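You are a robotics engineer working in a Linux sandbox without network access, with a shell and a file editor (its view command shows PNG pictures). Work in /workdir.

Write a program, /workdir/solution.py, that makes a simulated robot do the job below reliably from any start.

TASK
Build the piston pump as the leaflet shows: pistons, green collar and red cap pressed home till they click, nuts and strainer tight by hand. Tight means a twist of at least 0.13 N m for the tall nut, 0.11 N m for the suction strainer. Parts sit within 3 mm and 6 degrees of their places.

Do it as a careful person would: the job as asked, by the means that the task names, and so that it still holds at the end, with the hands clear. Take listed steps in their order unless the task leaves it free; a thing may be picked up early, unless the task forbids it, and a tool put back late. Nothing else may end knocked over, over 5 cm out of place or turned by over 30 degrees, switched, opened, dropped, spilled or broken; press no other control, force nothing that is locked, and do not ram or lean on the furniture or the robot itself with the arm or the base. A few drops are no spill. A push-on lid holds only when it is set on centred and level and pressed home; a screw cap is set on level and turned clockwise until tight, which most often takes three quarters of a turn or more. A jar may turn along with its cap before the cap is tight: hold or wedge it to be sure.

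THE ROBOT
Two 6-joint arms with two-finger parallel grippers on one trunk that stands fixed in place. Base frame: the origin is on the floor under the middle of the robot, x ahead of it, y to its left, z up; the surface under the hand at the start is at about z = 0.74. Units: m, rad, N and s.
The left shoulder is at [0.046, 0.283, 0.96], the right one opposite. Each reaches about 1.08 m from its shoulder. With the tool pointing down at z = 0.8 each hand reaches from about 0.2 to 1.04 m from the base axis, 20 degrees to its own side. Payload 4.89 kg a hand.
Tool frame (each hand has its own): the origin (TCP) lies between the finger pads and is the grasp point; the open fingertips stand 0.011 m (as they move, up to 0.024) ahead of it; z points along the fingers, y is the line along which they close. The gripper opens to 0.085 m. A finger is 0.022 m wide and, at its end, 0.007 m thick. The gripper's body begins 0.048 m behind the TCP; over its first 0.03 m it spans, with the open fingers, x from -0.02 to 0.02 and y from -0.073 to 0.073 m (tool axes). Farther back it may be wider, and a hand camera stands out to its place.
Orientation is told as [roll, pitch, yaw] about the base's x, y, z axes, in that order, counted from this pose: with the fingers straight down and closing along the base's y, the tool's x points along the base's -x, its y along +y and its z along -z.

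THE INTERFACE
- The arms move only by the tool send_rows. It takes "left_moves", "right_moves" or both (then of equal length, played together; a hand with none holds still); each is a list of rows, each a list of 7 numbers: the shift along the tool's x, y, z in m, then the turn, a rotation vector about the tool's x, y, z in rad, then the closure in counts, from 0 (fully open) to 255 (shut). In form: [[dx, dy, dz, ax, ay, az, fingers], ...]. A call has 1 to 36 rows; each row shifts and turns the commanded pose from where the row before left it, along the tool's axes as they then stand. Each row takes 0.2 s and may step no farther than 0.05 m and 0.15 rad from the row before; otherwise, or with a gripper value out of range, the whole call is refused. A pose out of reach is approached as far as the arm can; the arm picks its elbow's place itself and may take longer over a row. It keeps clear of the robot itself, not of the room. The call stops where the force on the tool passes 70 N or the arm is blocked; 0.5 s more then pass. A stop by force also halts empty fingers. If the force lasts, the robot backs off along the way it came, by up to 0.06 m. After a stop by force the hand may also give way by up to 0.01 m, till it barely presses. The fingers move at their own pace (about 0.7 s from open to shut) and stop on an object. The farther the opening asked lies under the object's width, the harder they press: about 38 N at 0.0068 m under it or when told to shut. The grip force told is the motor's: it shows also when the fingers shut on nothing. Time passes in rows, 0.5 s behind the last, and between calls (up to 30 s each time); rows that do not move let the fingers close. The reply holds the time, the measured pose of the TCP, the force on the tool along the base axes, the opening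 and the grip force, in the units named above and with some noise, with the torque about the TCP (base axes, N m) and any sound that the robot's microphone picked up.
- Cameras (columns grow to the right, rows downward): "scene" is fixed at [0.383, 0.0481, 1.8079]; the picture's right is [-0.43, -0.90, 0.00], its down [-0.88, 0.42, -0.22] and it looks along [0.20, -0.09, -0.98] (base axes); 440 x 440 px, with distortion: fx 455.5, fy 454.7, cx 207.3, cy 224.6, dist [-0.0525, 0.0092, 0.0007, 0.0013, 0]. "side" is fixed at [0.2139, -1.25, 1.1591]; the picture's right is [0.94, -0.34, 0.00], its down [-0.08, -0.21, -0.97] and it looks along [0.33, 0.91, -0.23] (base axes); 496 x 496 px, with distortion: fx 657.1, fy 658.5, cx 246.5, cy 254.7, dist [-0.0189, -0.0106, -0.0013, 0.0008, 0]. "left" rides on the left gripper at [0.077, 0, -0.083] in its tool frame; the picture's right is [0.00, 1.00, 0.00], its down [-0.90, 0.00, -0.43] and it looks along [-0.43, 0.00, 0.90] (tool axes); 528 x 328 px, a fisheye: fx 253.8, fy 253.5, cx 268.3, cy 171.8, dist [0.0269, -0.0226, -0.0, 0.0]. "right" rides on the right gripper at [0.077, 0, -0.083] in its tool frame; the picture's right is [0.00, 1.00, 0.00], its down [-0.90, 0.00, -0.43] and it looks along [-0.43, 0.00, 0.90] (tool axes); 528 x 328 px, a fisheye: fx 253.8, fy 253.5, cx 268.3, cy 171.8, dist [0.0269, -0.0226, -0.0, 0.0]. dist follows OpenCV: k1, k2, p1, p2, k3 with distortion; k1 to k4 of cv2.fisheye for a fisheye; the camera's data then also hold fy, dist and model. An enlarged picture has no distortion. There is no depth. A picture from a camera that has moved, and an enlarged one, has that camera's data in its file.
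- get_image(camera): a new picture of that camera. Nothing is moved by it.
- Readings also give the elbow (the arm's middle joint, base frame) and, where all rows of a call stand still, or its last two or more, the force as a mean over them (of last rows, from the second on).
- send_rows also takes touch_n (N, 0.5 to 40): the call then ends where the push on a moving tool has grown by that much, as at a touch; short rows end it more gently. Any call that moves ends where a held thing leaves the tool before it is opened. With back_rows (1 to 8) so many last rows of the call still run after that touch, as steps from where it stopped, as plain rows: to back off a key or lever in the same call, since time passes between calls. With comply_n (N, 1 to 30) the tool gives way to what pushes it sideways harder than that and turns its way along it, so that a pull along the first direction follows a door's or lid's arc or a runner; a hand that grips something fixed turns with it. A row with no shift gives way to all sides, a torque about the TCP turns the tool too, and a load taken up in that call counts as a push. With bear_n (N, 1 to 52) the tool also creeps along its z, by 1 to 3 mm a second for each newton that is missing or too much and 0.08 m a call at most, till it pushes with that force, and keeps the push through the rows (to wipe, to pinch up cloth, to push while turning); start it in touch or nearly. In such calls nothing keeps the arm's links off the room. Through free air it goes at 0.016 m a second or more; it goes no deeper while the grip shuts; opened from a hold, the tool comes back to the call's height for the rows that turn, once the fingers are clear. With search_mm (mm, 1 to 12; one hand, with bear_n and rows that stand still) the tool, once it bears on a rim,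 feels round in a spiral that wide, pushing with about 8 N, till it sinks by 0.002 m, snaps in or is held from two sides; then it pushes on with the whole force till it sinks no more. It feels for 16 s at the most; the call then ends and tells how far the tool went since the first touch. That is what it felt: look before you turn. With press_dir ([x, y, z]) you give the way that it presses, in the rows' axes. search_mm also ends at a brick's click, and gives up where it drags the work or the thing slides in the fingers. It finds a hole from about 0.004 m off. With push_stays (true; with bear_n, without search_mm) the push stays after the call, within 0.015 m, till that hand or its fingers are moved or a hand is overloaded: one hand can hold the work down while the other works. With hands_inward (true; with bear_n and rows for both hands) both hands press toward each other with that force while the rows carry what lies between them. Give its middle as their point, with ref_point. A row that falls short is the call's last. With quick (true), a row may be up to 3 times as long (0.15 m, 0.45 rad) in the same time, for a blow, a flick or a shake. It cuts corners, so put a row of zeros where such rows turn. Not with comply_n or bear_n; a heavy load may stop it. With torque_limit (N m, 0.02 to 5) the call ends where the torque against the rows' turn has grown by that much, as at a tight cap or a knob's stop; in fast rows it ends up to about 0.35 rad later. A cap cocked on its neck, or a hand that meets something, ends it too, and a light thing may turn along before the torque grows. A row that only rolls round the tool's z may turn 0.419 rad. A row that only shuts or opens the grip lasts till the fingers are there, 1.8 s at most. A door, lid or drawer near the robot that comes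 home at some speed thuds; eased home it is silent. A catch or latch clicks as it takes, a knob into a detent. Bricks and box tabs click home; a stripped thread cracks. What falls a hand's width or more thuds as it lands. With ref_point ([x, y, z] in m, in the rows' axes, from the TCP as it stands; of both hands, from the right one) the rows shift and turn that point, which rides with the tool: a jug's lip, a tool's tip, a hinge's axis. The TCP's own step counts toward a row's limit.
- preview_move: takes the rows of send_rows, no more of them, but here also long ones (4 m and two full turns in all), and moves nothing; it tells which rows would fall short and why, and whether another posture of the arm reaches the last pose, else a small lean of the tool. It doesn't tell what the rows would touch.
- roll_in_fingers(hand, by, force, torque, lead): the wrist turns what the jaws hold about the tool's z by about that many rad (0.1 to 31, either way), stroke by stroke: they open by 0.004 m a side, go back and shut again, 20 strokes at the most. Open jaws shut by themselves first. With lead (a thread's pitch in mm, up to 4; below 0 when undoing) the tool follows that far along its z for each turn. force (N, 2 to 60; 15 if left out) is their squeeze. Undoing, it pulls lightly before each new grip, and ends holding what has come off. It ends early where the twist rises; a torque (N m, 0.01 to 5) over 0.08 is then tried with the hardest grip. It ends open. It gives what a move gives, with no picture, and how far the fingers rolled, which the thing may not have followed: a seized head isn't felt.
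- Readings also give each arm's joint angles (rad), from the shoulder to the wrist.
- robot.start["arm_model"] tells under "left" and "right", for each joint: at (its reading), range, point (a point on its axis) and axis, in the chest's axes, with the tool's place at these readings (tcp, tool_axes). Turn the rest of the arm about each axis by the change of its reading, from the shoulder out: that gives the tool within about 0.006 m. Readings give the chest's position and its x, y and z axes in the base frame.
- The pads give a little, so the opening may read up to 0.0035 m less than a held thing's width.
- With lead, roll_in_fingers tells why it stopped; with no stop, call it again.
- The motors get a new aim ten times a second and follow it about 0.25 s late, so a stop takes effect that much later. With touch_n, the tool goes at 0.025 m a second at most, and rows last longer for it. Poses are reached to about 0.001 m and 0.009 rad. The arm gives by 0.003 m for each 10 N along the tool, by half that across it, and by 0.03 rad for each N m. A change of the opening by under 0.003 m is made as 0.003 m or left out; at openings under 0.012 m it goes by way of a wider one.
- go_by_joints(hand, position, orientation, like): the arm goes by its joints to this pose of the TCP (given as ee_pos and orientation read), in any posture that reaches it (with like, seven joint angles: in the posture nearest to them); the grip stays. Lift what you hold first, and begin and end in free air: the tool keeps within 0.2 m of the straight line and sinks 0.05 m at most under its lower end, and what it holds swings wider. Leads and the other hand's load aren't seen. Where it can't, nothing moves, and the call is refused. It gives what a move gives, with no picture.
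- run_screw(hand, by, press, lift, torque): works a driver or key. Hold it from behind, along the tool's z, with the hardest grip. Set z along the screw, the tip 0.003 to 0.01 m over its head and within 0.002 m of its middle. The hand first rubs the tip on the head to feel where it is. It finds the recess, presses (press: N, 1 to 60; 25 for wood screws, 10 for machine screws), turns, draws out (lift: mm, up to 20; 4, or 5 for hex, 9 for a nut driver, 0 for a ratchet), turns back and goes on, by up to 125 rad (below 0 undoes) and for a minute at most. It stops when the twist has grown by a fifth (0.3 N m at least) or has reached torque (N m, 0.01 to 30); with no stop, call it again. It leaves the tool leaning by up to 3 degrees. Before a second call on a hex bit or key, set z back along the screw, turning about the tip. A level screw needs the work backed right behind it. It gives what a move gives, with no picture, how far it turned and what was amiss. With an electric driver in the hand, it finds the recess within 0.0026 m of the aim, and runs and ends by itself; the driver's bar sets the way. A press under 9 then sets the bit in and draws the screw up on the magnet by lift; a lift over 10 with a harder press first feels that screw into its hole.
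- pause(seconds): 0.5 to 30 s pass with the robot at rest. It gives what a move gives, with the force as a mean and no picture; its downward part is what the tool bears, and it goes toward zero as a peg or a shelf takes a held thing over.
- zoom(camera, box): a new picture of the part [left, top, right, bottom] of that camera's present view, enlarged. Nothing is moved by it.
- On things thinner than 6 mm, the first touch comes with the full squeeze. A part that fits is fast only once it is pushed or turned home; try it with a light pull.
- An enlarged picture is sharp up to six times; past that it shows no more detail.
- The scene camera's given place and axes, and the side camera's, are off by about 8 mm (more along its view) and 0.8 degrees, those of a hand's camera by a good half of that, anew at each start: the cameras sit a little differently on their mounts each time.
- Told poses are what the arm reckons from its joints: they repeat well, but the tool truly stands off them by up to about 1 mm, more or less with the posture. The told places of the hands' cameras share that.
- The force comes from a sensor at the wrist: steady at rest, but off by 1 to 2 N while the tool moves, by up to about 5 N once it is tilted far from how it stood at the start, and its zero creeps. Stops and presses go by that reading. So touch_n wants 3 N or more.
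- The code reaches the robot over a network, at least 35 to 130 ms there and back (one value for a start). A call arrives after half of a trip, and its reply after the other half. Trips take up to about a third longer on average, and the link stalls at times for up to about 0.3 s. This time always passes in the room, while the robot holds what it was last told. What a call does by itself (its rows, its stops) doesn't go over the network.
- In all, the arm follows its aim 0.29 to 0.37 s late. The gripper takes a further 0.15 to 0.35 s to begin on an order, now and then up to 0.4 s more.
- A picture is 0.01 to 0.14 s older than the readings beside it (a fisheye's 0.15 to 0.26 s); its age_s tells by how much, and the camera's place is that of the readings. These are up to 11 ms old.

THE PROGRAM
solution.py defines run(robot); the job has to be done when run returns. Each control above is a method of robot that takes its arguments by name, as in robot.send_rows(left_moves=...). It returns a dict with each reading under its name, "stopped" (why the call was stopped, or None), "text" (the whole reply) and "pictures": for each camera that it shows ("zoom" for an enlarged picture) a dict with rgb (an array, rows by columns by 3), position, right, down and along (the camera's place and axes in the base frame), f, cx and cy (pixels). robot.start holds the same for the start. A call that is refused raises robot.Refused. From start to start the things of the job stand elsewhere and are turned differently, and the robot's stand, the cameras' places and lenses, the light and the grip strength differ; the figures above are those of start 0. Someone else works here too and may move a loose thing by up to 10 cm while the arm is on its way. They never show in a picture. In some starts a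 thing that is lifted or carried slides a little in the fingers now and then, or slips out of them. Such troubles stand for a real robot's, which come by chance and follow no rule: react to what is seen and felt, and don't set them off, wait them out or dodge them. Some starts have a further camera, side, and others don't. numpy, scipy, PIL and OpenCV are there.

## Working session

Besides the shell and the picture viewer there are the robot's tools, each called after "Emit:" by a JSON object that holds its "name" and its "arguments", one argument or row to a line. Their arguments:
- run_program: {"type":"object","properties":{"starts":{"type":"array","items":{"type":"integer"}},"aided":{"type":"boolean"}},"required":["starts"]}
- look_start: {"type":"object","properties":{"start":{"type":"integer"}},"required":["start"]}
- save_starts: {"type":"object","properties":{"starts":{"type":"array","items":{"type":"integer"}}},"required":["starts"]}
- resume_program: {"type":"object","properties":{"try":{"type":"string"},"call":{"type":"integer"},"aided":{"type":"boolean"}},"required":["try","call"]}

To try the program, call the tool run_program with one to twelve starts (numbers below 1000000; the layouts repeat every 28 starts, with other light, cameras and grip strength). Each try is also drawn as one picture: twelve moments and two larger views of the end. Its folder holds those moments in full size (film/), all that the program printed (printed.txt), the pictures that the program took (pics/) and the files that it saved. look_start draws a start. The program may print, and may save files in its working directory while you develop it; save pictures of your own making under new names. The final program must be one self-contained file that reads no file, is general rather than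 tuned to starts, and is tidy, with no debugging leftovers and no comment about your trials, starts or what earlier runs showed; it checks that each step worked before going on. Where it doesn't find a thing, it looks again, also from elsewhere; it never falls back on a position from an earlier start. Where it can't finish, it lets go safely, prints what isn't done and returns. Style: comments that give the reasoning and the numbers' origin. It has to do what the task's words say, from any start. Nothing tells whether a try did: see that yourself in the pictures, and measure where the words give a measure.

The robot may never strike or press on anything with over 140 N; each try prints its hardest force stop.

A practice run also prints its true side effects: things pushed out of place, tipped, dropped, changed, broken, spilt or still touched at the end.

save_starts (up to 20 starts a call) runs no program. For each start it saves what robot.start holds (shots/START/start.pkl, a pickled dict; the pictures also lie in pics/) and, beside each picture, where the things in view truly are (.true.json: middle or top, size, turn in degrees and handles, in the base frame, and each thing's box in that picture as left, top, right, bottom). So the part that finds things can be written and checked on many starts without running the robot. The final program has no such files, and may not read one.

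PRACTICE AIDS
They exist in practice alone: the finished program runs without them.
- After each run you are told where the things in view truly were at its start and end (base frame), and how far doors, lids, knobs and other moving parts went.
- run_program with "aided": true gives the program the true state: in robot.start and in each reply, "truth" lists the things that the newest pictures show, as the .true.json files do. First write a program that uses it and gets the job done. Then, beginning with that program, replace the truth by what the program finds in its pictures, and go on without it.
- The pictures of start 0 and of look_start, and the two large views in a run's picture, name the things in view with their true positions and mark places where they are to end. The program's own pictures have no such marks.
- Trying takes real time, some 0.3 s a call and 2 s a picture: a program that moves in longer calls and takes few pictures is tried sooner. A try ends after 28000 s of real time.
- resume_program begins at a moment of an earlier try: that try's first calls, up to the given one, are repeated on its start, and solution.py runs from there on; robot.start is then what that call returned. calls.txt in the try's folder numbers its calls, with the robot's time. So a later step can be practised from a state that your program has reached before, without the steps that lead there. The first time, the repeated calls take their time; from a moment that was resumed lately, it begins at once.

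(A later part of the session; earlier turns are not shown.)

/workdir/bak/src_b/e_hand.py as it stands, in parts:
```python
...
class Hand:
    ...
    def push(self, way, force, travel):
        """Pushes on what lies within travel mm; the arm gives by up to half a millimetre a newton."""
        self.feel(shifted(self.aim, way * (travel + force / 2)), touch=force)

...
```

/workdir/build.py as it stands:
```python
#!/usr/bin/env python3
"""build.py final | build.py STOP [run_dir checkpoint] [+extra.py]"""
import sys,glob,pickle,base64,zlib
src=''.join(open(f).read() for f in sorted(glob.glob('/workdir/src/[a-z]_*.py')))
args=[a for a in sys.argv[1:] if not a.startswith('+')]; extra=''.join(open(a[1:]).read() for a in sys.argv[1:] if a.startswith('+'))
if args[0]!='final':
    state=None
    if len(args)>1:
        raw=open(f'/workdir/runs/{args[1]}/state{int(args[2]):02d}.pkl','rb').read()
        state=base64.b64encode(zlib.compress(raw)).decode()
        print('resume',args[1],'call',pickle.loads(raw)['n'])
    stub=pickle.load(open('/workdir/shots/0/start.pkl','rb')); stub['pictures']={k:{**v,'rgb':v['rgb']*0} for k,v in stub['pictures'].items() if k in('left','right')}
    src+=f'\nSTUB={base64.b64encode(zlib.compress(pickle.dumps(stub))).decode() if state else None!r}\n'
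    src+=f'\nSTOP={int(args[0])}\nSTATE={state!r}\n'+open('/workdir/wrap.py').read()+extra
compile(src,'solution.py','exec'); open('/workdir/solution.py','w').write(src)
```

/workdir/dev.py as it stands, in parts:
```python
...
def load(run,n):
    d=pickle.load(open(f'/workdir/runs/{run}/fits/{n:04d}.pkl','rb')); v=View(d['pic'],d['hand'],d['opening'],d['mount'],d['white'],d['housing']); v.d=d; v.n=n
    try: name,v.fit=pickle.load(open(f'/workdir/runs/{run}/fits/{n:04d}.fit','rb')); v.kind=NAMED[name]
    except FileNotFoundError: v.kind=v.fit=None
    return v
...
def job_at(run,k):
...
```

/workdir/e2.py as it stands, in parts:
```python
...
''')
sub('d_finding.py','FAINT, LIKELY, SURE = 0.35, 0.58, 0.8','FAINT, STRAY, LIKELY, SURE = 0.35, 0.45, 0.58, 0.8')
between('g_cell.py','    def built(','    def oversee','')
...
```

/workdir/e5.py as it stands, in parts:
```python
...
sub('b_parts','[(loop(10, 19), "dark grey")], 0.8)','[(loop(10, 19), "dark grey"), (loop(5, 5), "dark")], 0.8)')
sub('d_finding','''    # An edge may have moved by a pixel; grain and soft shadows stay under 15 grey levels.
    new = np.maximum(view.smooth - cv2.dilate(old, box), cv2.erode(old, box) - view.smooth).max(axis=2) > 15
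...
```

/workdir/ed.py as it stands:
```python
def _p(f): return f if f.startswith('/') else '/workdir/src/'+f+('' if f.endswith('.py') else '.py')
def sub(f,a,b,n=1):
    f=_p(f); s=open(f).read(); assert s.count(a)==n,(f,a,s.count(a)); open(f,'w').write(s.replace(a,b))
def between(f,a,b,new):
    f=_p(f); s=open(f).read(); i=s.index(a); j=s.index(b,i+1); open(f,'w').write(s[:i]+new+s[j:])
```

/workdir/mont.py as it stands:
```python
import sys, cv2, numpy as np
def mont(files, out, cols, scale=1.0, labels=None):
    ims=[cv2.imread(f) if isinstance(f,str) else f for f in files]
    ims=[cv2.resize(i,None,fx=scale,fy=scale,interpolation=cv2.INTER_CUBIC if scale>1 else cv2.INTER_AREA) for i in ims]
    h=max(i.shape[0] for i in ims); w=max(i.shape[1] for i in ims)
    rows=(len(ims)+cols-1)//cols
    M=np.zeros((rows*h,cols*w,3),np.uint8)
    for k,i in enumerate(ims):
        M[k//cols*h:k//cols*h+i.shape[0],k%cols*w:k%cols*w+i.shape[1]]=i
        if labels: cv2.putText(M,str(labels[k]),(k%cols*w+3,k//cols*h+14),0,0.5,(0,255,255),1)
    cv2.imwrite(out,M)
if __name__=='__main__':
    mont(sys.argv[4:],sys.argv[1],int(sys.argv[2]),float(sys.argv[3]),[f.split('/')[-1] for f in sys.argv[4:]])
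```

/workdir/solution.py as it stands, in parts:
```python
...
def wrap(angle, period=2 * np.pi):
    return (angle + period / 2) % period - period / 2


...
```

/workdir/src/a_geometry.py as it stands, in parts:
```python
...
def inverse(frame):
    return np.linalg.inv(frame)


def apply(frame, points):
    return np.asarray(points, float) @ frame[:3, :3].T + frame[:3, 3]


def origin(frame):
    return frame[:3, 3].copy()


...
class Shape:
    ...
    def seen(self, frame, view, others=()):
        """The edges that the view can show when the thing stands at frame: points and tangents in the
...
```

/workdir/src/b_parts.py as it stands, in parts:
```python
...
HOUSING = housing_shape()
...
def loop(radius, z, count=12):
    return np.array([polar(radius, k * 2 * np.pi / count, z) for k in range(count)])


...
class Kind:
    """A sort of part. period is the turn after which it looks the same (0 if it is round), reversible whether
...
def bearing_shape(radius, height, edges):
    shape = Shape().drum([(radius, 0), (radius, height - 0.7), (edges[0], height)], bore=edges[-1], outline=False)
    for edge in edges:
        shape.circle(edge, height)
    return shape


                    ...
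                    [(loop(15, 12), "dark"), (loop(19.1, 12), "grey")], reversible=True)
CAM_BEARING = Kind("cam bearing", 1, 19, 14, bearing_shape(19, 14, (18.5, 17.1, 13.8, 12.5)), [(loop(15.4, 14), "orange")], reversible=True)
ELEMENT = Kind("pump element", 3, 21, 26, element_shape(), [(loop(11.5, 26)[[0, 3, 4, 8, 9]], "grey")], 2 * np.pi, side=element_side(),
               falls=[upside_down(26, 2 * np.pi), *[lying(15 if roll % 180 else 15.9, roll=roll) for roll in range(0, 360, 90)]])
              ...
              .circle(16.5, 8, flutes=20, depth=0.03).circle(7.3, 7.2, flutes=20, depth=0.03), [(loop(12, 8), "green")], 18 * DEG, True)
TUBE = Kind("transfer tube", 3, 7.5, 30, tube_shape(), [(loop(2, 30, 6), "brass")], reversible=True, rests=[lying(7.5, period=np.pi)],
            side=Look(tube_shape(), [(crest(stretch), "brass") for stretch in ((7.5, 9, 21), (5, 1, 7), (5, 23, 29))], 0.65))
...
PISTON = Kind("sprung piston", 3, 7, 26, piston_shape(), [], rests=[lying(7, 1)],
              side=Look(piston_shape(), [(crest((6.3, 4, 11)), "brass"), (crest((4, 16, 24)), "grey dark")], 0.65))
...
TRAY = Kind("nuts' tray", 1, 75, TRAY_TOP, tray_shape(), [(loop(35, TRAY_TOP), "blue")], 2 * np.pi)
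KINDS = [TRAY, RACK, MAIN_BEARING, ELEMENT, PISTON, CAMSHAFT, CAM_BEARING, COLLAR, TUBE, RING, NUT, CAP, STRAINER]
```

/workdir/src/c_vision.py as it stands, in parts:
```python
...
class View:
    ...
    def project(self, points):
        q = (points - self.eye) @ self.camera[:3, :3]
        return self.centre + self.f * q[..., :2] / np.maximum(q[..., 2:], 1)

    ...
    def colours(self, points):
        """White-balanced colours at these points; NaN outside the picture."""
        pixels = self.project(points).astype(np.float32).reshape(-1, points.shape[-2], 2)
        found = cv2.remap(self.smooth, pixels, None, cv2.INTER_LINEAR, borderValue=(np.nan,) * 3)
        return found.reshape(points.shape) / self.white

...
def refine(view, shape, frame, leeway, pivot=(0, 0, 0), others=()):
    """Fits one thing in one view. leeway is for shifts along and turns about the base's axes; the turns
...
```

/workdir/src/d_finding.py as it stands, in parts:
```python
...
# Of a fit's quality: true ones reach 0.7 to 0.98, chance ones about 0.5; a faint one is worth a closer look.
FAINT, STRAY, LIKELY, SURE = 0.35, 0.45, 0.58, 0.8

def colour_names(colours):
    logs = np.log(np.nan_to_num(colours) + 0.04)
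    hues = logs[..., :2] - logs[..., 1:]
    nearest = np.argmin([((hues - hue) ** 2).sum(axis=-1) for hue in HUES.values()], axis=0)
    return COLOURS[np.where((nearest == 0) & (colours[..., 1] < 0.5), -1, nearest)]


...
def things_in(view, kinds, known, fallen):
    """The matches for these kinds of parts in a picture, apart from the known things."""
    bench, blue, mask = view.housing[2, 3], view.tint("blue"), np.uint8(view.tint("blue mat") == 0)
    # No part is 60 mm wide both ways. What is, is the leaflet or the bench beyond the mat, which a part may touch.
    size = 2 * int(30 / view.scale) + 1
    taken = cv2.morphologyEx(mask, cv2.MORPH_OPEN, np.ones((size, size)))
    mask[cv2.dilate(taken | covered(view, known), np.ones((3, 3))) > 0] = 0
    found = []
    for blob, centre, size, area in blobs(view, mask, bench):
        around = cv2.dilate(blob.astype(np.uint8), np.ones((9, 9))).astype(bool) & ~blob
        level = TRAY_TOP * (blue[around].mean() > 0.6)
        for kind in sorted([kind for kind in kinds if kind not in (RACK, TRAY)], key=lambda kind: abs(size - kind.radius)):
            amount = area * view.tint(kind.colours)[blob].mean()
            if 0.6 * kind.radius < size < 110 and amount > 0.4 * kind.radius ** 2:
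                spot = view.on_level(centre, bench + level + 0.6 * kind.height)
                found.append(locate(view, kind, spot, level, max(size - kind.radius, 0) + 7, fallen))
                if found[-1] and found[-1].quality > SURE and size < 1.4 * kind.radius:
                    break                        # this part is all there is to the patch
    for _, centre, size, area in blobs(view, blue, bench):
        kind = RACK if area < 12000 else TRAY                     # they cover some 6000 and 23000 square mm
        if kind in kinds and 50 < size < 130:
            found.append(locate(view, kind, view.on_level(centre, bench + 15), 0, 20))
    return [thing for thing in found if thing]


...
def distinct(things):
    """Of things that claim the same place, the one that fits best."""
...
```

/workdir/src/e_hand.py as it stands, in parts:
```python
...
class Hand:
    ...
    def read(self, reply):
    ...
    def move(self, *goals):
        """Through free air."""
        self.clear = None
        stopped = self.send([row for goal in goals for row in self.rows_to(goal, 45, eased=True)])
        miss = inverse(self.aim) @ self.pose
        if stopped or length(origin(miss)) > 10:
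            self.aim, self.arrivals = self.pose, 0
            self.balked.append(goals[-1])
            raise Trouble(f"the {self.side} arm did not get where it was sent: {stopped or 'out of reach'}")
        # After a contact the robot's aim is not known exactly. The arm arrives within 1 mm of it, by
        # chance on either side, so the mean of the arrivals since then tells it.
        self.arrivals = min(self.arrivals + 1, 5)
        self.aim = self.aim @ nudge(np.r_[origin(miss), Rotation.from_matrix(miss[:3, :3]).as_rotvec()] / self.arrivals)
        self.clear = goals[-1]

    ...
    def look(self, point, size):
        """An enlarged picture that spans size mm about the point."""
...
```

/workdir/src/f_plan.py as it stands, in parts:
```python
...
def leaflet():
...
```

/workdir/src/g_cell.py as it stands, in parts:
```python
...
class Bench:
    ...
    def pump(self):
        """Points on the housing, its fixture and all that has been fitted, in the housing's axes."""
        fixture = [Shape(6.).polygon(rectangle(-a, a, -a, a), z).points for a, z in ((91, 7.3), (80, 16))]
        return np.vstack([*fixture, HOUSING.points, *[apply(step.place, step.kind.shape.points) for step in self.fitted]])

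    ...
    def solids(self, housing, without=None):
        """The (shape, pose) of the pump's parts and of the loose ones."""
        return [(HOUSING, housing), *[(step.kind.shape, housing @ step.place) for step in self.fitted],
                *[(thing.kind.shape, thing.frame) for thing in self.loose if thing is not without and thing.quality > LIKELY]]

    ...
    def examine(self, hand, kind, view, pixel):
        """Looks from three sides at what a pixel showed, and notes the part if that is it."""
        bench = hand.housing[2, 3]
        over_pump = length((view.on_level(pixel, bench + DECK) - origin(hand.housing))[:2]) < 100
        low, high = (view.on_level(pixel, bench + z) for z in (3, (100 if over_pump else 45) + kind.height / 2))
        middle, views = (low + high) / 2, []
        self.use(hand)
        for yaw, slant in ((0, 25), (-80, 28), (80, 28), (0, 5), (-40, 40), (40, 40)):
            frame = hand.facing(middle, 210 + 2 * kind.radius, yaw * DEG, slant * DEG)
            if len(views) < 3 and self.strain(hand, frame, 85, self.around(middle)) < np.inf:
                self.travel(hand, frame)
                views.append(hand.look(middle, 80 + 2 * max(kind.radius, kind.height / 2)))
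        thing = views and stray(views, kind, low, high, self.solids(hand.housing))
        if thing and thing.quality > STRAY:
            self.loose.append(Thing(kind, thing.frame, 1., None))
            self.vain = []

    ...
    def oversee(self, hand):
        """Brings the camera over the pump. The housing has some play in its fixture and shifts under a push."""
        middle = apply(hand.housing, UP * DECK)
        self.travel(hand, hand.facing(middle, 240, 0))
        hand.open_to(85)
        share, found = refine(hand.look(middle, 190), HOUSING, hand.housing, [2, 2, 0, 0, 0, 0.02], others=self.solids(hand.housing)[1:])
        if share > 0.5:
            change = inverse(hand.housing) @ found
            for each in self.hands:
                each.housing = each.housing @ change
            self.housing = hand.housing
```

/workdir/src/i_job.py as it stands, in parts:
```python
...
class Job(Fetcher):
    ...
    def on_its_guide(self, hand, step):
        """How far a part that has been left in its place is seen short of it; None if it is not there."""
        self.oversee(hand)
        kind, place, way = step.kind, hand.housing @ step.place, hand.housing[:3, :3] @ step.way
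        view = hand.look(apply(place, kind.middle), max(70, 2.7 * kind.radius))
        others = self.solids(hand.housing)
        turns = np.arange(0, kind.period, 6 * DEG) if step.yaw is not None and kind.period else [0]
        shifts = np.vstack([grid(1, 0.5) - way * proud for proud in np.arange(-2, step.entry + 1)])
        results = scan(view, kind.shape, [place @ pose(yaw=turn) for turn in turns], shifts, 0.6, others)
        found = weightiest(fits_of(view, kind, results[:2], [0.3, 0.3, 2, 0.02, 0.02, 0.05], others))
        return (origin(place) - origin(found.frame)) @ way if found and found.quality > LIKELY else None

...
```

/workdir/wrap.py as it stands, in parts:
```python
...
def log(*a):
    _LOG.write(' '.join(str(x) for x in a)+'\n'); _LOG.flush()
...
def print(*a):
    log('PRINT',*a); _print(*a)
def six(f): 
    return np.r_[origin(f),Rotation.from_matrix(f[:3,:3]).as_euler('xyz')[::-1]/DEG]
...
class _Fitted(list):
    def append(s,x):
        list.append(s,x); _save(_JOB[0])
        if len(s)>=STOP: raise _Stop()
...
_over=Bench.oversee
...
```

```bash
cd /workdir && cat src/f_plan.py && sed -n 1,184p src/c_vision.py
```

```text
# ------------------------------------------------------------------------------------- the plan

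class Grip:
    """A hold on a part: across this width, the hand at this pose in the part's axes. The less sure it is, the
    more fault counts against it, like so many mm less room."""

    def __init__(self, kind, width, frame, fault=0.):
        self.kind, self.width, self.frame, self.fault = kind, width, frame, fault

    def rise(self):
        """How far the hand has to draw back for the fingertips to clear the part by 6 mm."""
        return apply(inverse(self.frame), self.kind.shape.points)[:, 2].max() + tip_depth(self.width) + 6

    def attitude(self):
        """The part's pose over the origin when the hand leans so as to set it down squarely, as near to its
        first rest as may be."""
        kind, held = self.kind, inverse(self.frame)
        x, _, z = held[:3, 2 if abs(held[1, 2]) < 0.7 else 0]
        leans = np.arange(-4, 5) * 90 * DEG - np.arctan2(x, z)
        frames = [pose(pitch=lean) @ held for lean in sorted(leans, key=abs) if -36 * DEG < lean < 78 * DEG]
        frame = min(frames, key=lambda frame: round(kind.quarter_turns(frame)))
        high = kind.height / 2 if abs(frame[2, 2]) > 0.7 else kind.radius
        return shifted(frame, UP * high - apply(frame, kind.middle))


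def grips(kind, width, tips):
    """Holds across this width, with the fingertips at each of these poses on the part."""
    return [Grip(kind, width, frame @ pose(UP * tip_depth(width))) for frame in tips]


def all_round(low, count=24):
    return [pose(UP * low, k * 2 * np.pi / count) for k in range(count)]


# The holds in which a part can go to its place: as low on it as the fingers have room there.
GRIPS = [
    *grips(MAIN_BEARING, 42, all_round(5)),
    # Across its width the fingers keep 6 mm outward of its middle, to pass the stud at 192 degrees.
    *grips(ELEMENT, 30, [pose((6, 0, 12), turn) for turn in (0, np.pi)]),
    *grips(ELEMENT, 31.8, [pose((0, 0, 12), turn) for turn in (90 * DEG, -90 * DEG)]),
    # By head and spring, the pads 3 mm short of the spring's end. The hand leans back to pass the studs,
    # and may lean aside to pass a tall neighbour.
    *grips(PISTON, 14, [pose(pitch=-90 * DEG) @ pose(roll=roll) @ pose((-2, 0, -5), 0, -14 * DEG) for roll in span(12 * DEG, 12 * DEG)]),
    *grips(CAMSHAFT, 14, all_round(46)),
    *grips(CAM_BEARING, 38, all_round(8)),
    *grips(COLLAR, 33, all_round(2.8)),
    *grips(TUBE, 15, all_round(11)),
    # The ring is too wide for the hand: one finger goes into its hole, midway between two stud holes.
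    *grips(RING, 41.3, [pose(polar(45.3, angle, 2.5), angle + side * 90 * DEG)
                        for angle in (np.array([[0], [126], [246]]) + span(20, 20)).ravel() * DEG for side in (-1, 1)]),
    *grips(NUT, 17, all_round(4, 6)),
    *grips(CAP, 20, all_round(4)),
    *grips(STRAINER, 33.4, all_round(21)),
]
# Where a part is taken if it cannot go straight to its place: its width there, and how far from its foot.
WAISTS = {MAIN_BEARING: (42, 6), ELEMENT: (30, 13), PISTON: (14, 7), CAMSHAFT: (14, 52), CAM_BEARING: (38, 7), COLLAR: (33, 4),
          TUBE: (15, 15), NUT: (17.5, 6), CAP: (20, 8), STRAINER: (33.4, 20)}
LEANS = np.array([0, -28, 25]) * DEG             # from leaning back so far, the hand can lean over by a quarter turn


def ready_grips(thing):
    return [grip for grip in GRIPS if grip.kind is thing.kind and not thing.askew]


def any_grips(thing, solid):
    """All the ways to hold a part as it lies, if only to put it down elsewhere: round its waist or by its ends,
    the hand upright or leaning, with the pads' middle or their edges. solid tells which points are taken."""
    kind, holds = thing.kind, []
    if kind is RING:
        return [grip for grip in GRIPS if grip.kind is RING]
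    width, along = WAISTS[kind]
    pinches = [(width, frame) for frame in all_round(along, {ELEMENT: 4, NUT: 12}.get(kind, 24))]
    pinches += [(kind.height, pose(kind.middle, roll=roll * DEG)) for roll in (90, -90) if kind is not CAMSHAFT]
    depths = np.arange(6, -0.1, -0.5)            # of the fingertips, past the middle of the hold
    for width, pinch in pinches:
        x, y, z = (thing.frame @ pinch)[:3, 1]
        level = pose(apply(thing.frame, origin(pinch)), np.arctan2(-x, y), roll=np.arctan2(z, np.hypot(x, y)))
        corners = np.array([[(a, side * (width / 2 + b), -depth - 1.5) for a in (-11, 0, 11) for b in (1, 12) for side in (-1, 1)]
                            for depth in depths])
        for lean, aside in product(LEANS, (0, -7, 7)) if abs(z) < 0.6 else ():
            tips = level @ pose(pitch=lean) @ pose((aside, 0, 0))
            for depth in depths[~solid(apply(tips, corners)).any(axis=1)][:1]:
                frame = inverse(thing.frame) @ tips @ pose(UP * (tip_depth(width) - depth))
                holds.append(Grip(kind, width, frame, 1 + abs(aside) / 3 + 2 * abs(lean) + 4 * abs(z) + max(3 - depth, 0) / 2))
    return ready_grips(thing) + holds


class Step:
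    """A part and its place on the housing, and how it gets there.
    entry: it first meets its guide so far before that place.
    yaw: the hand's there, for a part that may sit turned any way.
    drop: it is let go so far before its place, where the fingers have no room to go on.
    force: the fingertips then push it home with this, opened by straddle and bearing top over its foot.
    click: whether that makes a sound.
    torque: it is screwed on instead, to this twist at least; run is the turn that takes it to its seat."""

    def __init__(self, kind, place, entry, yaw=None, drop=0., force=10., straddle=0., top=None, click=False, torque=0., run=0.):
        self.kind, self.place, self.entry, self.yaw, self.drop = kind, place, entry, yaw, drop
        self.force, self.straddle, self.top, self.click = force, straddle, top or kind.height, click
        self.torque, self.run = torque, run
        self.way = place[:3, 2] * (1 if kind is PISTON else -1)


def leaflet():
    elements = [pose(yaw=angle) @ pose((DOWEL_CIRCLE - DOWELS_AT, 0, DECK)) for angle in ELEMENT_ANGLES]
    shaft = pose((0, 0, SEAT + 12 - 22), -90 * DEG)               # its flange rests on the main bearing
    ring = pose((0, 0, DECK + 26 + 14))                           # it rests on the tubes' shoulders
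    return [Step(MAIN_BEARING, pose((0, 0, SEAT)), DECK - SEAT, 0, drop=3.7, straddle=22),
            *[Step(ELEMENT, element, 16) for element in elements],
            *[Step(PISTON, element @ pose(BORE - [12, 0, 0], pitch=90 * DEG), 14, force=25, click=True) for element in elements],
            Step(CAMSHAFT, shaft, 22),
            Step(CAM_BEARING, shaft @ pose((THROW, 0, 24)), 14, 0, drop=8.5, straddle=27),
            Step(COLLAR, shaft @ pose((0, 0, 38)), 26, 0, drop=2, force=30, straddle=18, click=True),
            *[Step(TUBE, element @ pose(PORT - 8 * UP), 8, 0, force=20) for element in elements],
            Step(RING, ring, STUD_TOP - ring[2, 3], force=30, straddle=62, top=12),
            *[Step(NUT, ring @ pose(polar(STUD_CIRCLE, angle, 12)), 13, torque=0.13, run=39) for angle in STUD_ANGLES],
            Step(CAP, ring @ pose((*OUTLET[:2], 18.5)), 10.6, 0, force=25, click=True),
            Step(STRAINER, ring @ pose((*NIPPLE[:2], 12)), 9, torque=0.11, run=20)]

# --------------------------------------------------------------------------------------- vision

def camera_of(picture):
    frame = pose(np.array(picture["position"]) * 1000)
    frame[:3, :3] = Rotation.from_matrix(np.array([picture["right"], picture["down"], picture["along"]]).T).as_matrix()
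    return frame


class View:
    """An enlarged (so undistorted) picture of a hand camera."""

    def __init__(self, picture, hand_pose, opening, mount_error, white, housing):
        self.rgb = picture["rgb"].astype(np.float32)
        self.smooth = cv2.GaussianBlur(self.rgb, (0, 0), 0.8)
        self.f, self.centre = picture["f"], np.array([picture["cx"], picture["cy"]])
        self.told = camera_of(picture)
        self.hand_pose, self.white, self.housing = hand_pose, white, housing
        self.fingers = [(finger_shape(opening), hand_pose)]
        self.fields = {}
        self.correct(mount_error)

    def correct(self, mount_error):
        self.camera = self.told @ mount_error
        self.eye = origin(self.camera)

    def project(self, points):
        q = (points - self.eye) @ self.camera[:3, :3]
        return self.centre + self.f * q[..., :2] / np.maximum(q[..., 2:], 1)

    def project_edges(self, points, tangents):
        """The edges' pixels and their normals in the picture."""
        pixels = self.project(points)
        along = self.project(points + 0.1 * tangents) - pixels
        return pixels, np.c_[along[:, 1], -along[:, 0]] / np.linalg.norm(along, axis=1)[:, None]

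    def holds(self, points, margin=4):
        pixels = self.project(points)
        return ((pixels > margin) & (pixels < np.array(self.rgb.shape[1::-1]) - 1 - margin)).all(axis=-1)

    def on_level(self, pixels, z):
        """The points at height z that these pixels show."""
        rays = np.append((pixels - self.centre) / self.f, np.ones_like(pixels[..., :1]), axis=-1) @ self.camera[:3, :3].T
        return self.eye + rays * (z - self.eye[2]) / rays[..., 2:]

    def pixel_size(self, point):
        return length(point - self.eye) / self.f

    @property
    def scale(self):
        """The size of a pixel on the bench, in the picture's middle."""
        return self.pixel_size(self.on_level(np.array(self.rgb.shape[1::-1]) / 2, self.housing[2, 3]))

    def colours(self, points):
        """White-balanced colours at these points; NaN outside the picture."""
        pixels = self.project(points).astype(np.float32).reshape(-1, points.shape[-2], 2)
        found = cv2.remap(self.smooth, pixels, None, cv2.INTER_LINEAR, borderValue=(np.nan,) * 3)
        return found.reshape(points.shape) / self.white

    def tint(self, colours):
        """1 where the picture has one of these colours, else 0."""
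        if "names" not in self.fields:
            self.fields["names"] = colour_names(self.smooth / self.white)
        if colours not in self.fields:
            self.fields[colours] = np.isin(self.fields["names"], colours.split()).astype(np.float32)
        return self.fields[colours]

    def sample(self, field, points, shifts):
        """A field's values at the points: one row for each of the shifts that they are moved by."""
        base = ((points - self.eye) @ self.camera[:3, :3]).astype(np.float32)
        moves = (shifts @ self.camera[:3, :3]).astype(np.float32)
        f, cx, cy, rows = *np.float32([self.f, *self.centre]), []
        for first in range(0, len(moves), 4000):
            x, y, z = (moves[first:first + 4000, k, None] + base[:, k] for k in range(3))
            rows.append(cv2.remap(field, x / z * f + cx, y / z * f + cy, cv2.INTER_LINEAR).reshape(len(x), -1))
        return np.vstack(rows)

    def painted(self, frame, patches, shifts=np.zeros((1, 3))):
        """For each shift, the share of a part's telling points that have their colour."""
        return np.min([self.sample(self.tint(colours), apply(frame, points), shifts).mean(axis=1) for points, colours in patches], axis=0)

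    def field(self, blur):
        """Edge direction at each pixel as (cos, sin) of twice its angle, of length 1 at a clear edge and
        0 in smooth shading. It depends neither on the brightness nor on which side is the brighter."""
        blur = max(round(blur * 4) / 4, 0.5)
        if blur not in self.fields:
            image = cv2.GaussianBlur(self.rgb, (0, 0), max(0.7, 0.6 * blur))
            gx, gy = (cv2.Sobel(image, cv2.CV_32F, *d, scale=1 / 8) for d in ((1, 0), (0, 1)))
            xx, yy, xy = ((a * b).sum(axis=2) for a, b in ((gx, gx), (gy, gy), (gx, gy)))
            faint = (8 / max(1.3, blur)) ** 2            # a step of some 15 grey levels counts half
            field = np.dstack([xx - yy, 2 * xy]) / (xx + yy + faint)[..., None]
            self.fields[blur] = cv2.GaussianBlur(field, (0, 0), 0.4 * blur)
        return self.fields[blur]

    def edges_near(self, points, tangents, reach):
        """For each model edge, the picture's clearest edge within reach pixels across it: its pixel, the
        normal, and a weight that is 0 where there is none."""
        pixels, normals = self.project_edges(points, tangents)
        steps = span(reach + 1, 0.5)
        across = pixels[:, None] + normals[:, None] * steps[:, None]
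        along = normals[:, None, ::-1] * [-1, 1]
        profile = sum(cv2.remap(self.smooth, (across + k * along).astype(np.float32), None, cv2.INTER_CUBIC,
                                borderMode=cv2.BORDER_REPLICATE) for k in (-1, 0, 1)) / 3
        slope = np.linalg.norm(profile[:, 2:] - profile[:, :-2], axis=2)
        before, peak, after, steps = slope[:, :-2], slope[:, 1:-1], slope[:, 2:], steps[2:-2]
        merit = np.where((peak >= before) & (peak > after), np.sqrt(peak) * np.exp(-(steps / reach) ** 2), 0)
        best = np.arange(len(points)), merit.argmax(axis=1)
        a, b, c = before[best], peak[best], after[best]
        offset = steps[best[1]] + np.clip(0.25 * (a - c) / np.minimum(a - 2 * b + c, -1e-6), -0.25, 0.25)
        return pixels + normals * offset[:, None], normals, (merit[best] > 0) * np.clip((b - 3) / 12, 0, 1)


def edge_scores(view, shape, frame, shifts, step, others=(), most=120):
    """How well the picture shows the shape at a frame, moved by each of the shifts (step apart): 1 if it shows
    every edge. Also returns how many of the shape's points can be seen."""
    points, tangents = shape.seen(frame, view, others)
    if len(points) < 12:
        return np.zeros(len(shifts)), 0
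    some = np.linspace(0, len(points) - 1, min(most, len(points))).astype(int)
    placed = apply(frame, points[some])
    _, n = view.project_edges(placed, tangents[some] @ frame[:3, :3].T)
    wanted = np.c_[n[:, 0] ** 2 - n[:, 1] ** 2, 2 * n[:, 0] * n[:, 1]].astype(np.float32).ravel()
    return view.sample(view.field(step / view.pixel_size(origin(frame))), placed, shifts) @ wanted / len(some), len(points)


def scan(view, shape, frames, shifts, step, others=(), patches=(), most=120):
    """For each frame the (score, pose) of the best shift, best first; the patches' colours count too."""
    results = []
    for frame in frames:
        scores, _ = edge_scores(view, shape, frame, shifts, step, others, most)
        if patches:
            scores *= np.minimum(view.painted(frame, patches, shifts) / 0.7, 1)
        results.append((float(scores.max()), shifted(frame, shifts[scores.argmax()])))
    return sorted(results, key=lambda result: -result[0])


def agreement(view, shape, frame, others=()):
    """The score and the count of points for this one pose."""
    scores, count = edge_scores(view, shape, frame, np.zeros((1, 3)), 1.5 * view.pixel_size(origin(frame)), others)
    return float(scores[0]), count


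def adjust(views, shape, place, leeway, reaches, others=()):
    """Least squares on the edges. place(x, view) gives the shape's pose for the unknowns x (and may
    correct the view); leeway is how far each unknown is expected from 0, in its own unit. Returns x and
    the share of the model's edges that the pictures show within a pixel."""
    leeway = np.maximum(leeway, 1e-5)
    x = np.zeros(len(leeway))
    for reach in reaches:
        matches = []
        for view in views:
            frame = place(x, view)
            points, tangents = shape.seen(frame, view, others)
            if len(points):
                matches.append((view, points, *view.edges_near(apply(frame, points), tangents @ frame[:3, :3].T, reach)))
        if not matches:
            return x, 0.

        def misfit(trial):
            return np.concatenate([((view.project(apply(place(trial, view), points)) - pixels) * normals).sum(axis=1)
                                   for view, points, pixels, normals, _ in matches])
        clear = np.concatenate([match[4] for match in matches])
        error = misfit(x)
        slopes = np.array([misfit(x + 1e-3 * unit) - error for unit in np.diag(leeway)]).T / 1e-3
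        step = np.zeros(len(x))
        for _ in range(6):
            weight = clear / (1 + ((error + slopes @ step) / (0.35 * reach)) ** 2) ** 2
            # Neighbouring edge points err together, so that about 25 of them count as one measurement.
            normal = slopes.T @ (slopes * weight[:, None]) + 25 * np.eye(len(x))
            step = -np.linalg.solve(normal, slopes.T @ (weight * error) + 25 * x / leeway)
        x = x + step * leeway
    return x, float(np.mean((np.abs(misfit(x)) < 1) & (clear > 0.15)))


def refine(view, shape, frame, leeway, pivot=(0, 0, 0), others=()):
    """Fits one thing in one view. leeway is for shifts along and turns about the base's axes; the turns
    are about the pivot, a point of the thing. Returns the share of edges found, and the pose."""
    about = pose(apply(frame, pivot))
    rest = inverse(about) @ frame
    start = float(np.clip(0.7 / view.pixel_size(origin(frame)), 2, 5))
    x, share = adjust([view], shape, lambda x, _: about @ nudge(x) @ rest, leeway,
                      (start, start, (start + 2) / 2, 2, 2, 2), others)
    return share, about @ nudge(x) @ rest
```

```bash
cd /workdir && cp -r src bak/src_h && time python3 t38.py
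```

```text
0 main bearing there q [0.91 0.92 0.98] scan 0.92 proud [-1.9  1.4] | absent q  scan 
1 pump element there q [0.84 0.84 0.88] scan 0.84 proud [-0.9  0.3] | absent q [0. 0.] scan 0.07
2 pump element there q [0.78 0.81 0.86] scan 0.81 proud [-0.9  0.4] | absent q [0. 0.] scan 0.11
3 pump element there q [0.83 0.83 0.87] scan 0.8 proud [-0.1  1.9] | absent q [0. 0.] scan 0.1
4 sprung piston there q [0.94 0.98 1.06] scan 0.51 proud [-1.5 -0.5] | absent q [0. 0.] scan 0.28
5 sprung piston there q [0.77 0.78 0.92] scan 0.31 proud [-1.2 -0.7] | absent q [0. 0.] scan 0.28
6 sprung piston there q [0.78 0.79 0.93] scan 0.31 proud [-2.  -1.1] | absent q [0. 0.] scan 0.26
7 camshaft there q [0.78 0.79 0.84] scan 0.71 proud [-2.  -0.2] | absent q [0. 0.] scan 0.22
8 cam bearing there q [0.89 0.9  0.93] scan 0.86 proud [-0.9  0.4] | absent q [0. 0.] scan 0.32
9 green collar there q [0.7  0.74 0.83] scan 0.71 proud [-0.9  1.3] | absent q [0. 0.] scan 0.6
10 transfer tube there q [0.   0.   0.87] scan 0.69 proud [0.3 2.2] | absent q [0. 0.] scan 0.12
11 transfer tube there q [0.77 0.81 0.86] scan 0.73 proud [0.9 4. ] | absent q [0. 0.] scan 0.24
12 transfer tube there q [0.83 0.83 0.89] scan 0.75 proud [0.2 2.3] | absent q [0. 0.] scan 0.26
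13 collector ring there q [0.74 0.75 0.85] scan 0.78 proud [0.1 1.3] | absent q [0. 0.] scan 0.14
17 red cap there q [0.88 0.9  0.92] scan 0.87 proud [-1.1  0.9] | absent q [0. 0.] scan 0.28
real	0m13.743s
user	0m21.810s
sys	0m0.968s
```

```bash
cd /workdir && cat > t40.py <<'EOF'
from dev import *
runs=['034_start81','034_start34','032_start65','032_start53','031_start47','031_start52','030_start40','030_start46','029_start56','029_start58']
steps=leaflet(); ims=[]
for run in runs:
    L=open(f'runs/{run}/log.txt').read().split('\n'); seen=set()
    for i,l in enumerate(L):
        if 'housing moved' in l and 'checkpoint' in ' '.join(L[max(i-8,0):i]):
            v=load(run,int(L[i-1].split()[0])); k=v.d['fitted']
            if k in seen or k!=11: continue
            seen.add(k); H=v.housing; s=steps[10]; f=H@s.place
            pts=apply(f,TUBE.top.patches[0][0])
            print(run,colour_names(v.colours(pts[None])[0]),np.round(v.colours(pts[None])[0].mean(0),2))
            c=v.project(apply(f,(0,0,22))).astype(int)
            ims.append(cv2.resize(v.rgb[c[1]-40:c[1]+40,c[0]-40:c[0]+40,::-1],None,fx=3,fy=3))
cv2.imwrite('v/t40.png',np.vstack([np.hstack(ims[:5]),np.hstack(ims[5:10])]))
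EOF
python3 t40.py
```

```text
034_start81 ['brass' 'brass' 'brass' 'brass' 'brass' 'brass'] [1.62 1.51 1.01]
034_start34 ['grey' 'grey' 'grey' 'brass' 'grey' 'grey'] [1.31 1.31 1.02]
032_start65 ['grey' 'grey' 'grey' 'grey' 'grey' 'grey'] [1.4  1.4  1.09]
032_start53 ['grey' 'grey' 'grey' 'grey' 'grey' 'grey'] [1.39 1.46 1.25]
031_start47 ['brass' 'brass' 'brass' 'brass' 'brass' 'brass'] [1.33 1.23 0.71]
031_start52 ['grey' 'grey' 'grey' 'grey' 'grey' 'grey'] [1.3  1.27 1.02]
030_start40 ['brass' 'brass' 'brass' 'brass' 'brass' 'brass'] [1.74 1.64 1.14]
030_start46 ['brass' 'brass' 'brass' 'brass' 'brass' 'brass'] [1.4  1.23 0.75]
029_start56 ['brass' 'brass' 'brass' 'brass' 'brass' 'brass'] [1.63 1.44 0.91]
029_start58 ['brass' 'brass' 'brass' 'brass' 'brass' 'brass'] [1.32 1.14 0.67][ WARN:0@0.611] global loadsave.cpp:1063 imwrite_ Unsupported depth image for selected encoder is fallbacked to CV_8U.
```

View /workdir/v/t40.png

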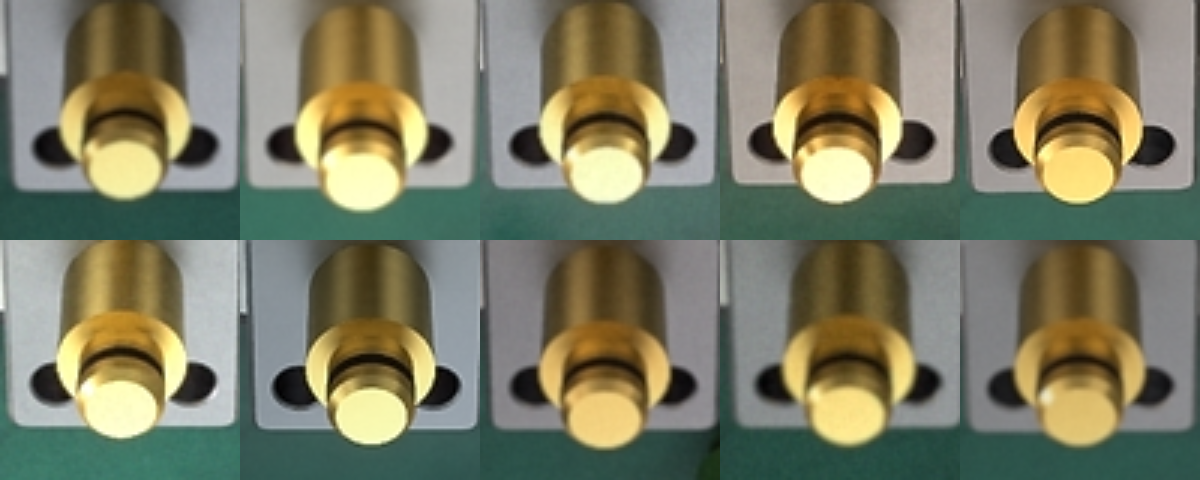

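```bash
cd /workdir && cat > e1.py <<'EOF'
from ed import *
sub('b_parts','[(loop(2, 30, 6), "brass")], reversible=True','[(loop(4, 15), "brass")], reversible=True')
sub('b_parts','''CAM_BEARING = Kind("cam bearing", 1, 19, 14, bearing_shape(19, 14, (18.5, 17.1, 13.8, 12.5)), [(loop(15.4, 14), "orange")], reversible=True)''',
'''CAM_BEARING = Kind("cam bearing", 1, 19, 14, bearing_shape(19, 14, (18.5, 17.1, 13.8, 12.5)),
                   [(loop(15.4, 14), "orange brass")], reversible=True)      # from afar its thin seal looks paler''')
sub('d_finding','FAINT, STRAY, LIKELY, SURE = 0.35, 0.45, 0.58, 0.8','FAINT, LIKELY, SURE = 0.35, 0.58, 0.8')
sub('g_cell','thing.quality > STRAY','thing.quality > LIKELY')
sub('f_plan','force=30, straddle=18, click=True','force=30, straddle=20, click=True')
sub('g_cell','''        """Brings the camera over the pump. The housing has some play in its fixture and shifts under a push."""''',
'''        """Takes a picture of the pump. The housing has some play in its fixture and shifts under a push."""''')
sub('g_cell','''        share, found = refine(hand.look(middle, 190), HOUSING''','''        view = hand.look(middle, 190)
        share, found = refine(view, HOUSING''')
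sub('g_cell','''                each.housing = each.housing @ change
            self.housing = hand.housing
''','''                each.housing = each.housing @ change
            self.housing = hand.housing
        return view
''')
sub('i_job','''        self.oversee(hand)
        kind, place, way = step.kind, hand.housing @ step.place, hand.housing[:3, :3] @ step.way
        view = hand.look(apply(place, kind.middle), max(70, 2.7 * kind.radius))
''','''        view = self.oversee(hand)
        kind, place, way = step.kind, hand.housing @ step.place, hand.housing[:3, :3] @ step.way
''')
sub('e_hand','''        miss = inverse(self.aim) @ self.pose
        if stopped or length''','''        if "left the tool" in (stopped or ""):   # said also of empty fingers that had touched a part from both sides
            return self.move(*goals)
        miss = inverse(self.aim) @ self.pose
        if stopped or length''')
EOF
python3 e1.py && grep -n "STRAY" -r src wrap.py dev.py; grep -n "oversee" wrap.py; cat dev.py | head -30; ./build.py 20 >/dev/null; python3 t38.py | sed -n 9,14p; python3 t39.py
```

```text
wrap.py:59:    log(f'   STRAY@{[v.n for v in views]} {kind.name} {time.time()-t0:.0f}s',*((f'q {t.quality:.2f}','middle',np.round(t.middle-origin(views[0].housing),1),'tilt',round(tilt_of(t.frame)/DEG)) if t else ('NONE',)))
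113:_over=Bench.oversee
116:Bench.oversee=_o
import glob,pickle,time,cv2,numpy as np
from mont import mont
np.set_printoptions(suppress=True,linewidth=170,precision=2)
exec(''.join(open(f).read() for f in sorted(glob.glob('/workdir/src/[a-z]_*.py'))))
def over(view,shape,frame,others=(),scale=1,im=None,col=(0,0,255)):
    if im is None: im=cv2.resize(view.rgb.astype(np.uint8)[...,::-1],None,fx=scale,fy=scale,interpolation=cv2.INTER_CUBIC)
    P,_=shape.seen(frame,view,others)
    for u in (view.project(apply(frame,P))+.5)*scale-.5: cv2.circle(im,(int(u[0]*16),int(u[1]*16)),14,col,-1,cv2.LINE_AA,4)
    return im
def hpose(r,h):
    o=r[h+'_orientation']; return pose(np.array(r[h+'_ee_pos'])*1e3,o[2],o[1],o[0])
def mkview(i,*a): return View(i[3],hpose(i[2],i[1]),i[2][i[1]+'_grip_width']*1e3,*a)
def six(f): return np.r_[origin(f),Rotation.from_matrix(f[:3,:3]).as_euler('xyz')[::-1]/DEG]
NAMED={k.name:k for k in KINDS}
def load(run,n):
    d=pickle.load(open(f'/workdir/runs/{run}/fits/{n:04d}.pkl','rb')); v=View(d['pic'],d['hand'],d['opening'],d['mount'],d['white'],d['housing']); v.d=d; v.n=n
    try: name,v.fit=pickle.load(open(f'/workdir/runs/{run}/fits/{n:04d}.fit','rb')); v.kind=NAMED[name]
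    except FileNotFoundError: v.kind=v.fit=None
    return v
def views(run):
    return [load(run,int(f[-8:-4])) for f in sorted(glob.glob(f'/workdir/runs/{run}/fits/*.pkl'))]
import io
def job_at(run,k):
    class R:
        Refused=Exception
        start=pickle.load(open('/workdir/shots/0/start.pkl','rb'))
    j=Job(R()); steps=leaflet()
    class U(pickle.Unpickler):
        def persistent_load(s,p):
            if p[0]=='kind': return NAMED[p[1]]
8 cam bearing there q [0.89 0.9  0.93] scan 0.86 proud [-0.9  0.4] | absent q [0. 0.] scan 0.32
9 green collar there q [0.7  0.74 0.83] scan 0.71 proud [-0.9  1.3] | absent q [0. 0.] scan 0.6
10 transfer tube there q [0.82 0.82 0.87] scan 0.69 proud [0.3 2.2] | absent q [0. 0.] scan 0.12
11 transfer tube there q [0.77 0.81 0.86] scan 0.73 proud [0.9 4. ] | absent q [0. 0.] scan 0.24
12 transfer tube there q [0.83 0.83 0.89] scan 0.75 proud [0.2 2.3] | absent q [0. 0.] scan 0.26
13 collector ring there q [0.74 0.75 0.85] scan 0.78 proud [0.1 1.3] | absent q [0. 0.] scan 0.14
cam bearing 19 amount [0.42 0.54 0.73 0.74] paint [0.88 0.96 0.98 1.  ] q [0.86 0.88 0.88 0.89 0.91 0.91] []
camshaft 23 amount [2.93 3.03 3.07 3.22] paint [1. 1. 1. 1.] q [0.69 0.71 0.72 0.72 0.72 0.73] []
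collector ring 13 amount [2.41 2.53 2.54 2.54] paint [1. 1. 1. 1.] q [0.91 0.92 0.92 0.93 0.94 0.94] []
green collar 21 amount [2.58 2.6  2.62 2.66] paint [1. 1. 1. 1.] q [0.93 0.93 0.93 0.93 0.94 0.94] []
main bearing 29 amount [0.66 0.66 0.67 0.78] paint [0.7  0.98 0.98 0.99] q [0.84 0.87 0.89 0.89 0.89 0.89] []
pump element 92 amount [2.27 2.28 2.28 2.28] paint [1. 1. 1. 1.] q [0.7  0.71 0.73 0.73 0.74 0.74] []
red cap 15 amount [3.42 3.45 3.63 3.63] paint [1. 1. 1. 1.] q [0.88 0.88 0.92 0.94 0.94 0.94] []
suction strainer 22 amount [4.48 4.53 4.55 4.59] paint [1. 1. 1. 1.] q [0.88 0.89 0.9  0.91 0.91 0.91] []
tall nut 90 amount [1.6  1.67 1.71 1.81] paint [0.44 0.63 0.71 0.75] q [0.58 0.58 0.62 0.64 0.64 0.65] [('030_start40', 51)]
transfer tube 74 amount [3.1  3.31 3.41 3.42] paint [0.54 0.61 0.62 0.7 ] q [0.6  0.61 0.61 0.61 0.63 0.63] []
```

```bash
cd /workdir && python3 - <<'EOF'
from ed import *
sub('d_finding','amount > 0.4 * kind.radius ** 2','amount > 0.25 * kind.radius ** 2')
EOF
sed -n 108,120p wrap.py; python3 - <<'EOF'
from dev import *
run='034_start81'
j,steps=job_at(run,8)
for n in (309,312):
    v=load(run,n); H=v.housing
    others=[t.outline for t in j.loose if t.kind not in (CAM_BEARING,TRAY) and t.quality>LIKELY]
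    print(n,[(t.kind.name,round(t.quality,2),np.round(t.middle-origin(H))) for t in things_in(v,[CAM_BEARING],[apply(H,j.pump()),*others],True)])
for run in ['034_start81','034_start34','032_start65','031_start47']:
    j,_=job_at(run,0); t0=time.time(); L=[]
    for spot,(hand,v) in j.album.items():
        if spot==(0,0): continue
        v=load(run,v.n)
        L=distinct(L+[t for t in things_in(v,[k for k in KINDS if k is not PISTON],[apply(v.housing,j.pump())],False) if t.quality>LIKELY])
    import collections
    print(run,round(time.time()-t0),dict(collections.Counter(t.kind.name for t in L)))
EOF
```

```text
def run(robot):
    try: _run(_Proxy(robot))
    except _Stop: pass
    except Exception: log(traceback.format_exc()); _print(traceback.format_exc()[-500:])
    _print('fitted',len(_JOB[0].fitted),'calls',_N[0],'real',round(time.time()-_T0))
_over=Bench.oversee
def _o(j,hand):
    h0=hand.housing; _over(j,hand); log('   housing moved',six(inverse(h0)@hand.housing)[[0,1,3]] if hand.housing is not h0 else 'NOT FOUND')
Bench.oversee=_o

def _trace(cls,name,show=lambda r,*a:r):
    f=getattr(cls,name)
    def g(j,*a,**k):
309 [('cam bearing', np.float64(0.94), array([-15., 390.,   7.]))]
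312 [('cam bearing', np.float64(0.9), array([-15., 390.,   7.]))]
034_start81 14 {'piston rack': 1, 'green collar': 1, 'red cap': 1, 'suction strainer': 1, 'main bearing': 1, 'collector ring': 1, 'cam bearing': 1, 'tall nut': 3, "nuts' tray": 1, 'pump element': 3, 'camshaft': 1, 'transfer tube': 3}
034_start34 20 {'suction strainer': 1, 'piston rack': 1, 'green collar': 1, 'collector ring': 1, 'main bearing': 1, 'pump element': 3, 'red cap': 1, 'cam bearing': 1, "nuts' tray": 1, 'tall nut': 3, 'transfer tube': 3, 'camshaft': 1}
032_start65 12 {'cam bearing': 1, 'red cap': 1, 'piston rack': 1, 'green collar': 1, 'collector ring': 1, 'suction strainer': 1, 'main bearing': 1, "nuts' tray": 1, 'tall nut': 3, 'pump element': 3, 'transfer tube': 3, 'camshaft': 1}
031_start47 16 {'cam bearing': 1, 'main bearing': 1, 'suction strainer': 1, 'green collar': 1, 'piston rack': 1, 'collector ring': 1, 'red cap': 1, 'tall nut': 3, 'pump element': 3, "nuts' tray": 1, 'transfer tube': 3, 'camshaft': 1}
```

```bash
cd /workdir && python3 - <<'EOF'
from ed import *
sub('/workdir/wrap.py',"h0=hand.housing; _over(j,hand); log('   housing moved',six(inverse(h0)@hand.housing)[[0,1,3]] if hand.housing is not h0 else 'NOT FOUND')","h0=hand.housing; v=_over(j,hand); log('   housing moved',six(inverse(h0)@hand.housing)[[0,1,3]] if hand.housing is not h0 else 'NOT FOUND'); return v")
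EOF
./build.py 20; python3 -c "import ast;ast.parse(open('solution.py').read())"; cat sm.sh; cat x_drop.py x_p.py
```

```text
#!/bin/bash
for r in "$@"; do echo "== $r"; grep -E "PRINT|left the tool|SLID|STRAY|<tighten>|thud|crack" runs/$r/log.txt | sed 's/np.float64//g' | cut -c1-170; echo -n "tamp: "; grep "<tamp>" runs/$r/log.txt | sed -E "s/np.float64//g; s/.*\('([a-z]+) ?([a-z]*)', ([-0-9.]+), '(.*)'\)/\2\1:\3:\4/" | sed -E 's/:[^:]*snap[^:]*$/:S/' | tr '\n' ' '; echo; done

def _drop(j,hand,rng,target=None):
    g=hand.load; here=origin(hand.aim); H=origin(j.housing)
    if target is None:
        top=shifted(hand.aim,UP*(H[2]+rng.uniform(115,140)-here[2])); hand.move(top)
        way=(H-here)*[1,1,0]; d=length(way); way=way/d*np.clip(d-130,0,220)
        goal=hand.within_reach(shifted(top,way)@pose(pitch=rng.uniform(-28,28)*DEG*(tilt_of(top)<.1)))
        rows=hand.rows_to(goal,45,eased=True); hand.load=None; hand.finger_rows(g.width+14)
        for r in rows[max(len(rows)//2-1,0):]: r[6]=hand.closure
        hand.send(rows+[hand.row()]*3)
    else:
        j.travel(hand,pose(H+target,yaw_of(hand.aim),rng.uniform(-20,20)*DEG)); hand.load=None; hand.open_to(g.width+14); hand.send([hand.row()]*3)
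    hand.open_to(0); hand.load=g; hand.clear=None
    log('#### DROPPED',g.kind.name,np.round(origin(hand.pose)-H)); raise Trouble('test drop')
def _build(j):
    j.calibrate(); j.take_stock(); st={}; rng=np.random.default_rng(int(j.housing[0,3]*10)+SEED)
    for s in leaflet(): st.setdefault(s.kind,s)
    known=Bench.known; hide=[]
    def kn(j,k):
        r=known(j,k)
        return [t for t in r if not t.rack and all(length(t.middle-p)>9 for p in hide)] if hide and sys._getframe(1).f_code.co_name=='fetch' else r
    Bench.known=kn
    for name in ORDER:
        kind=NAMED[name]; step=st[kind]; done=[]; hide.clear(); t0=time.time()
        def action():
            hand=j.fetch(step)
            if not done:
                done.append(1); hide.extend([t.middle for t in known(j,kind)]+[np.zeros(3)]); _drop(j,hand,rng)
            log('#### READY',name,round(time.time()-t0),'s'); j.clear_hand()
        try: j.persist(action,lambda:j.recover(step))
        except (Trouble,Hopeless) as t: print('#### FAILED',name,t); j.clear_hand()
        except Exception: log(traceback.format_exc()); print('#### CRASH',name); j.clear_hand()
Job.build=_build
import sys

SEED=0; ORDER=['pump element','red cap','suction strainer','camshaft','tall nut','transfer tube','green collar','pump element','cam bearing','sprung piston']
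```

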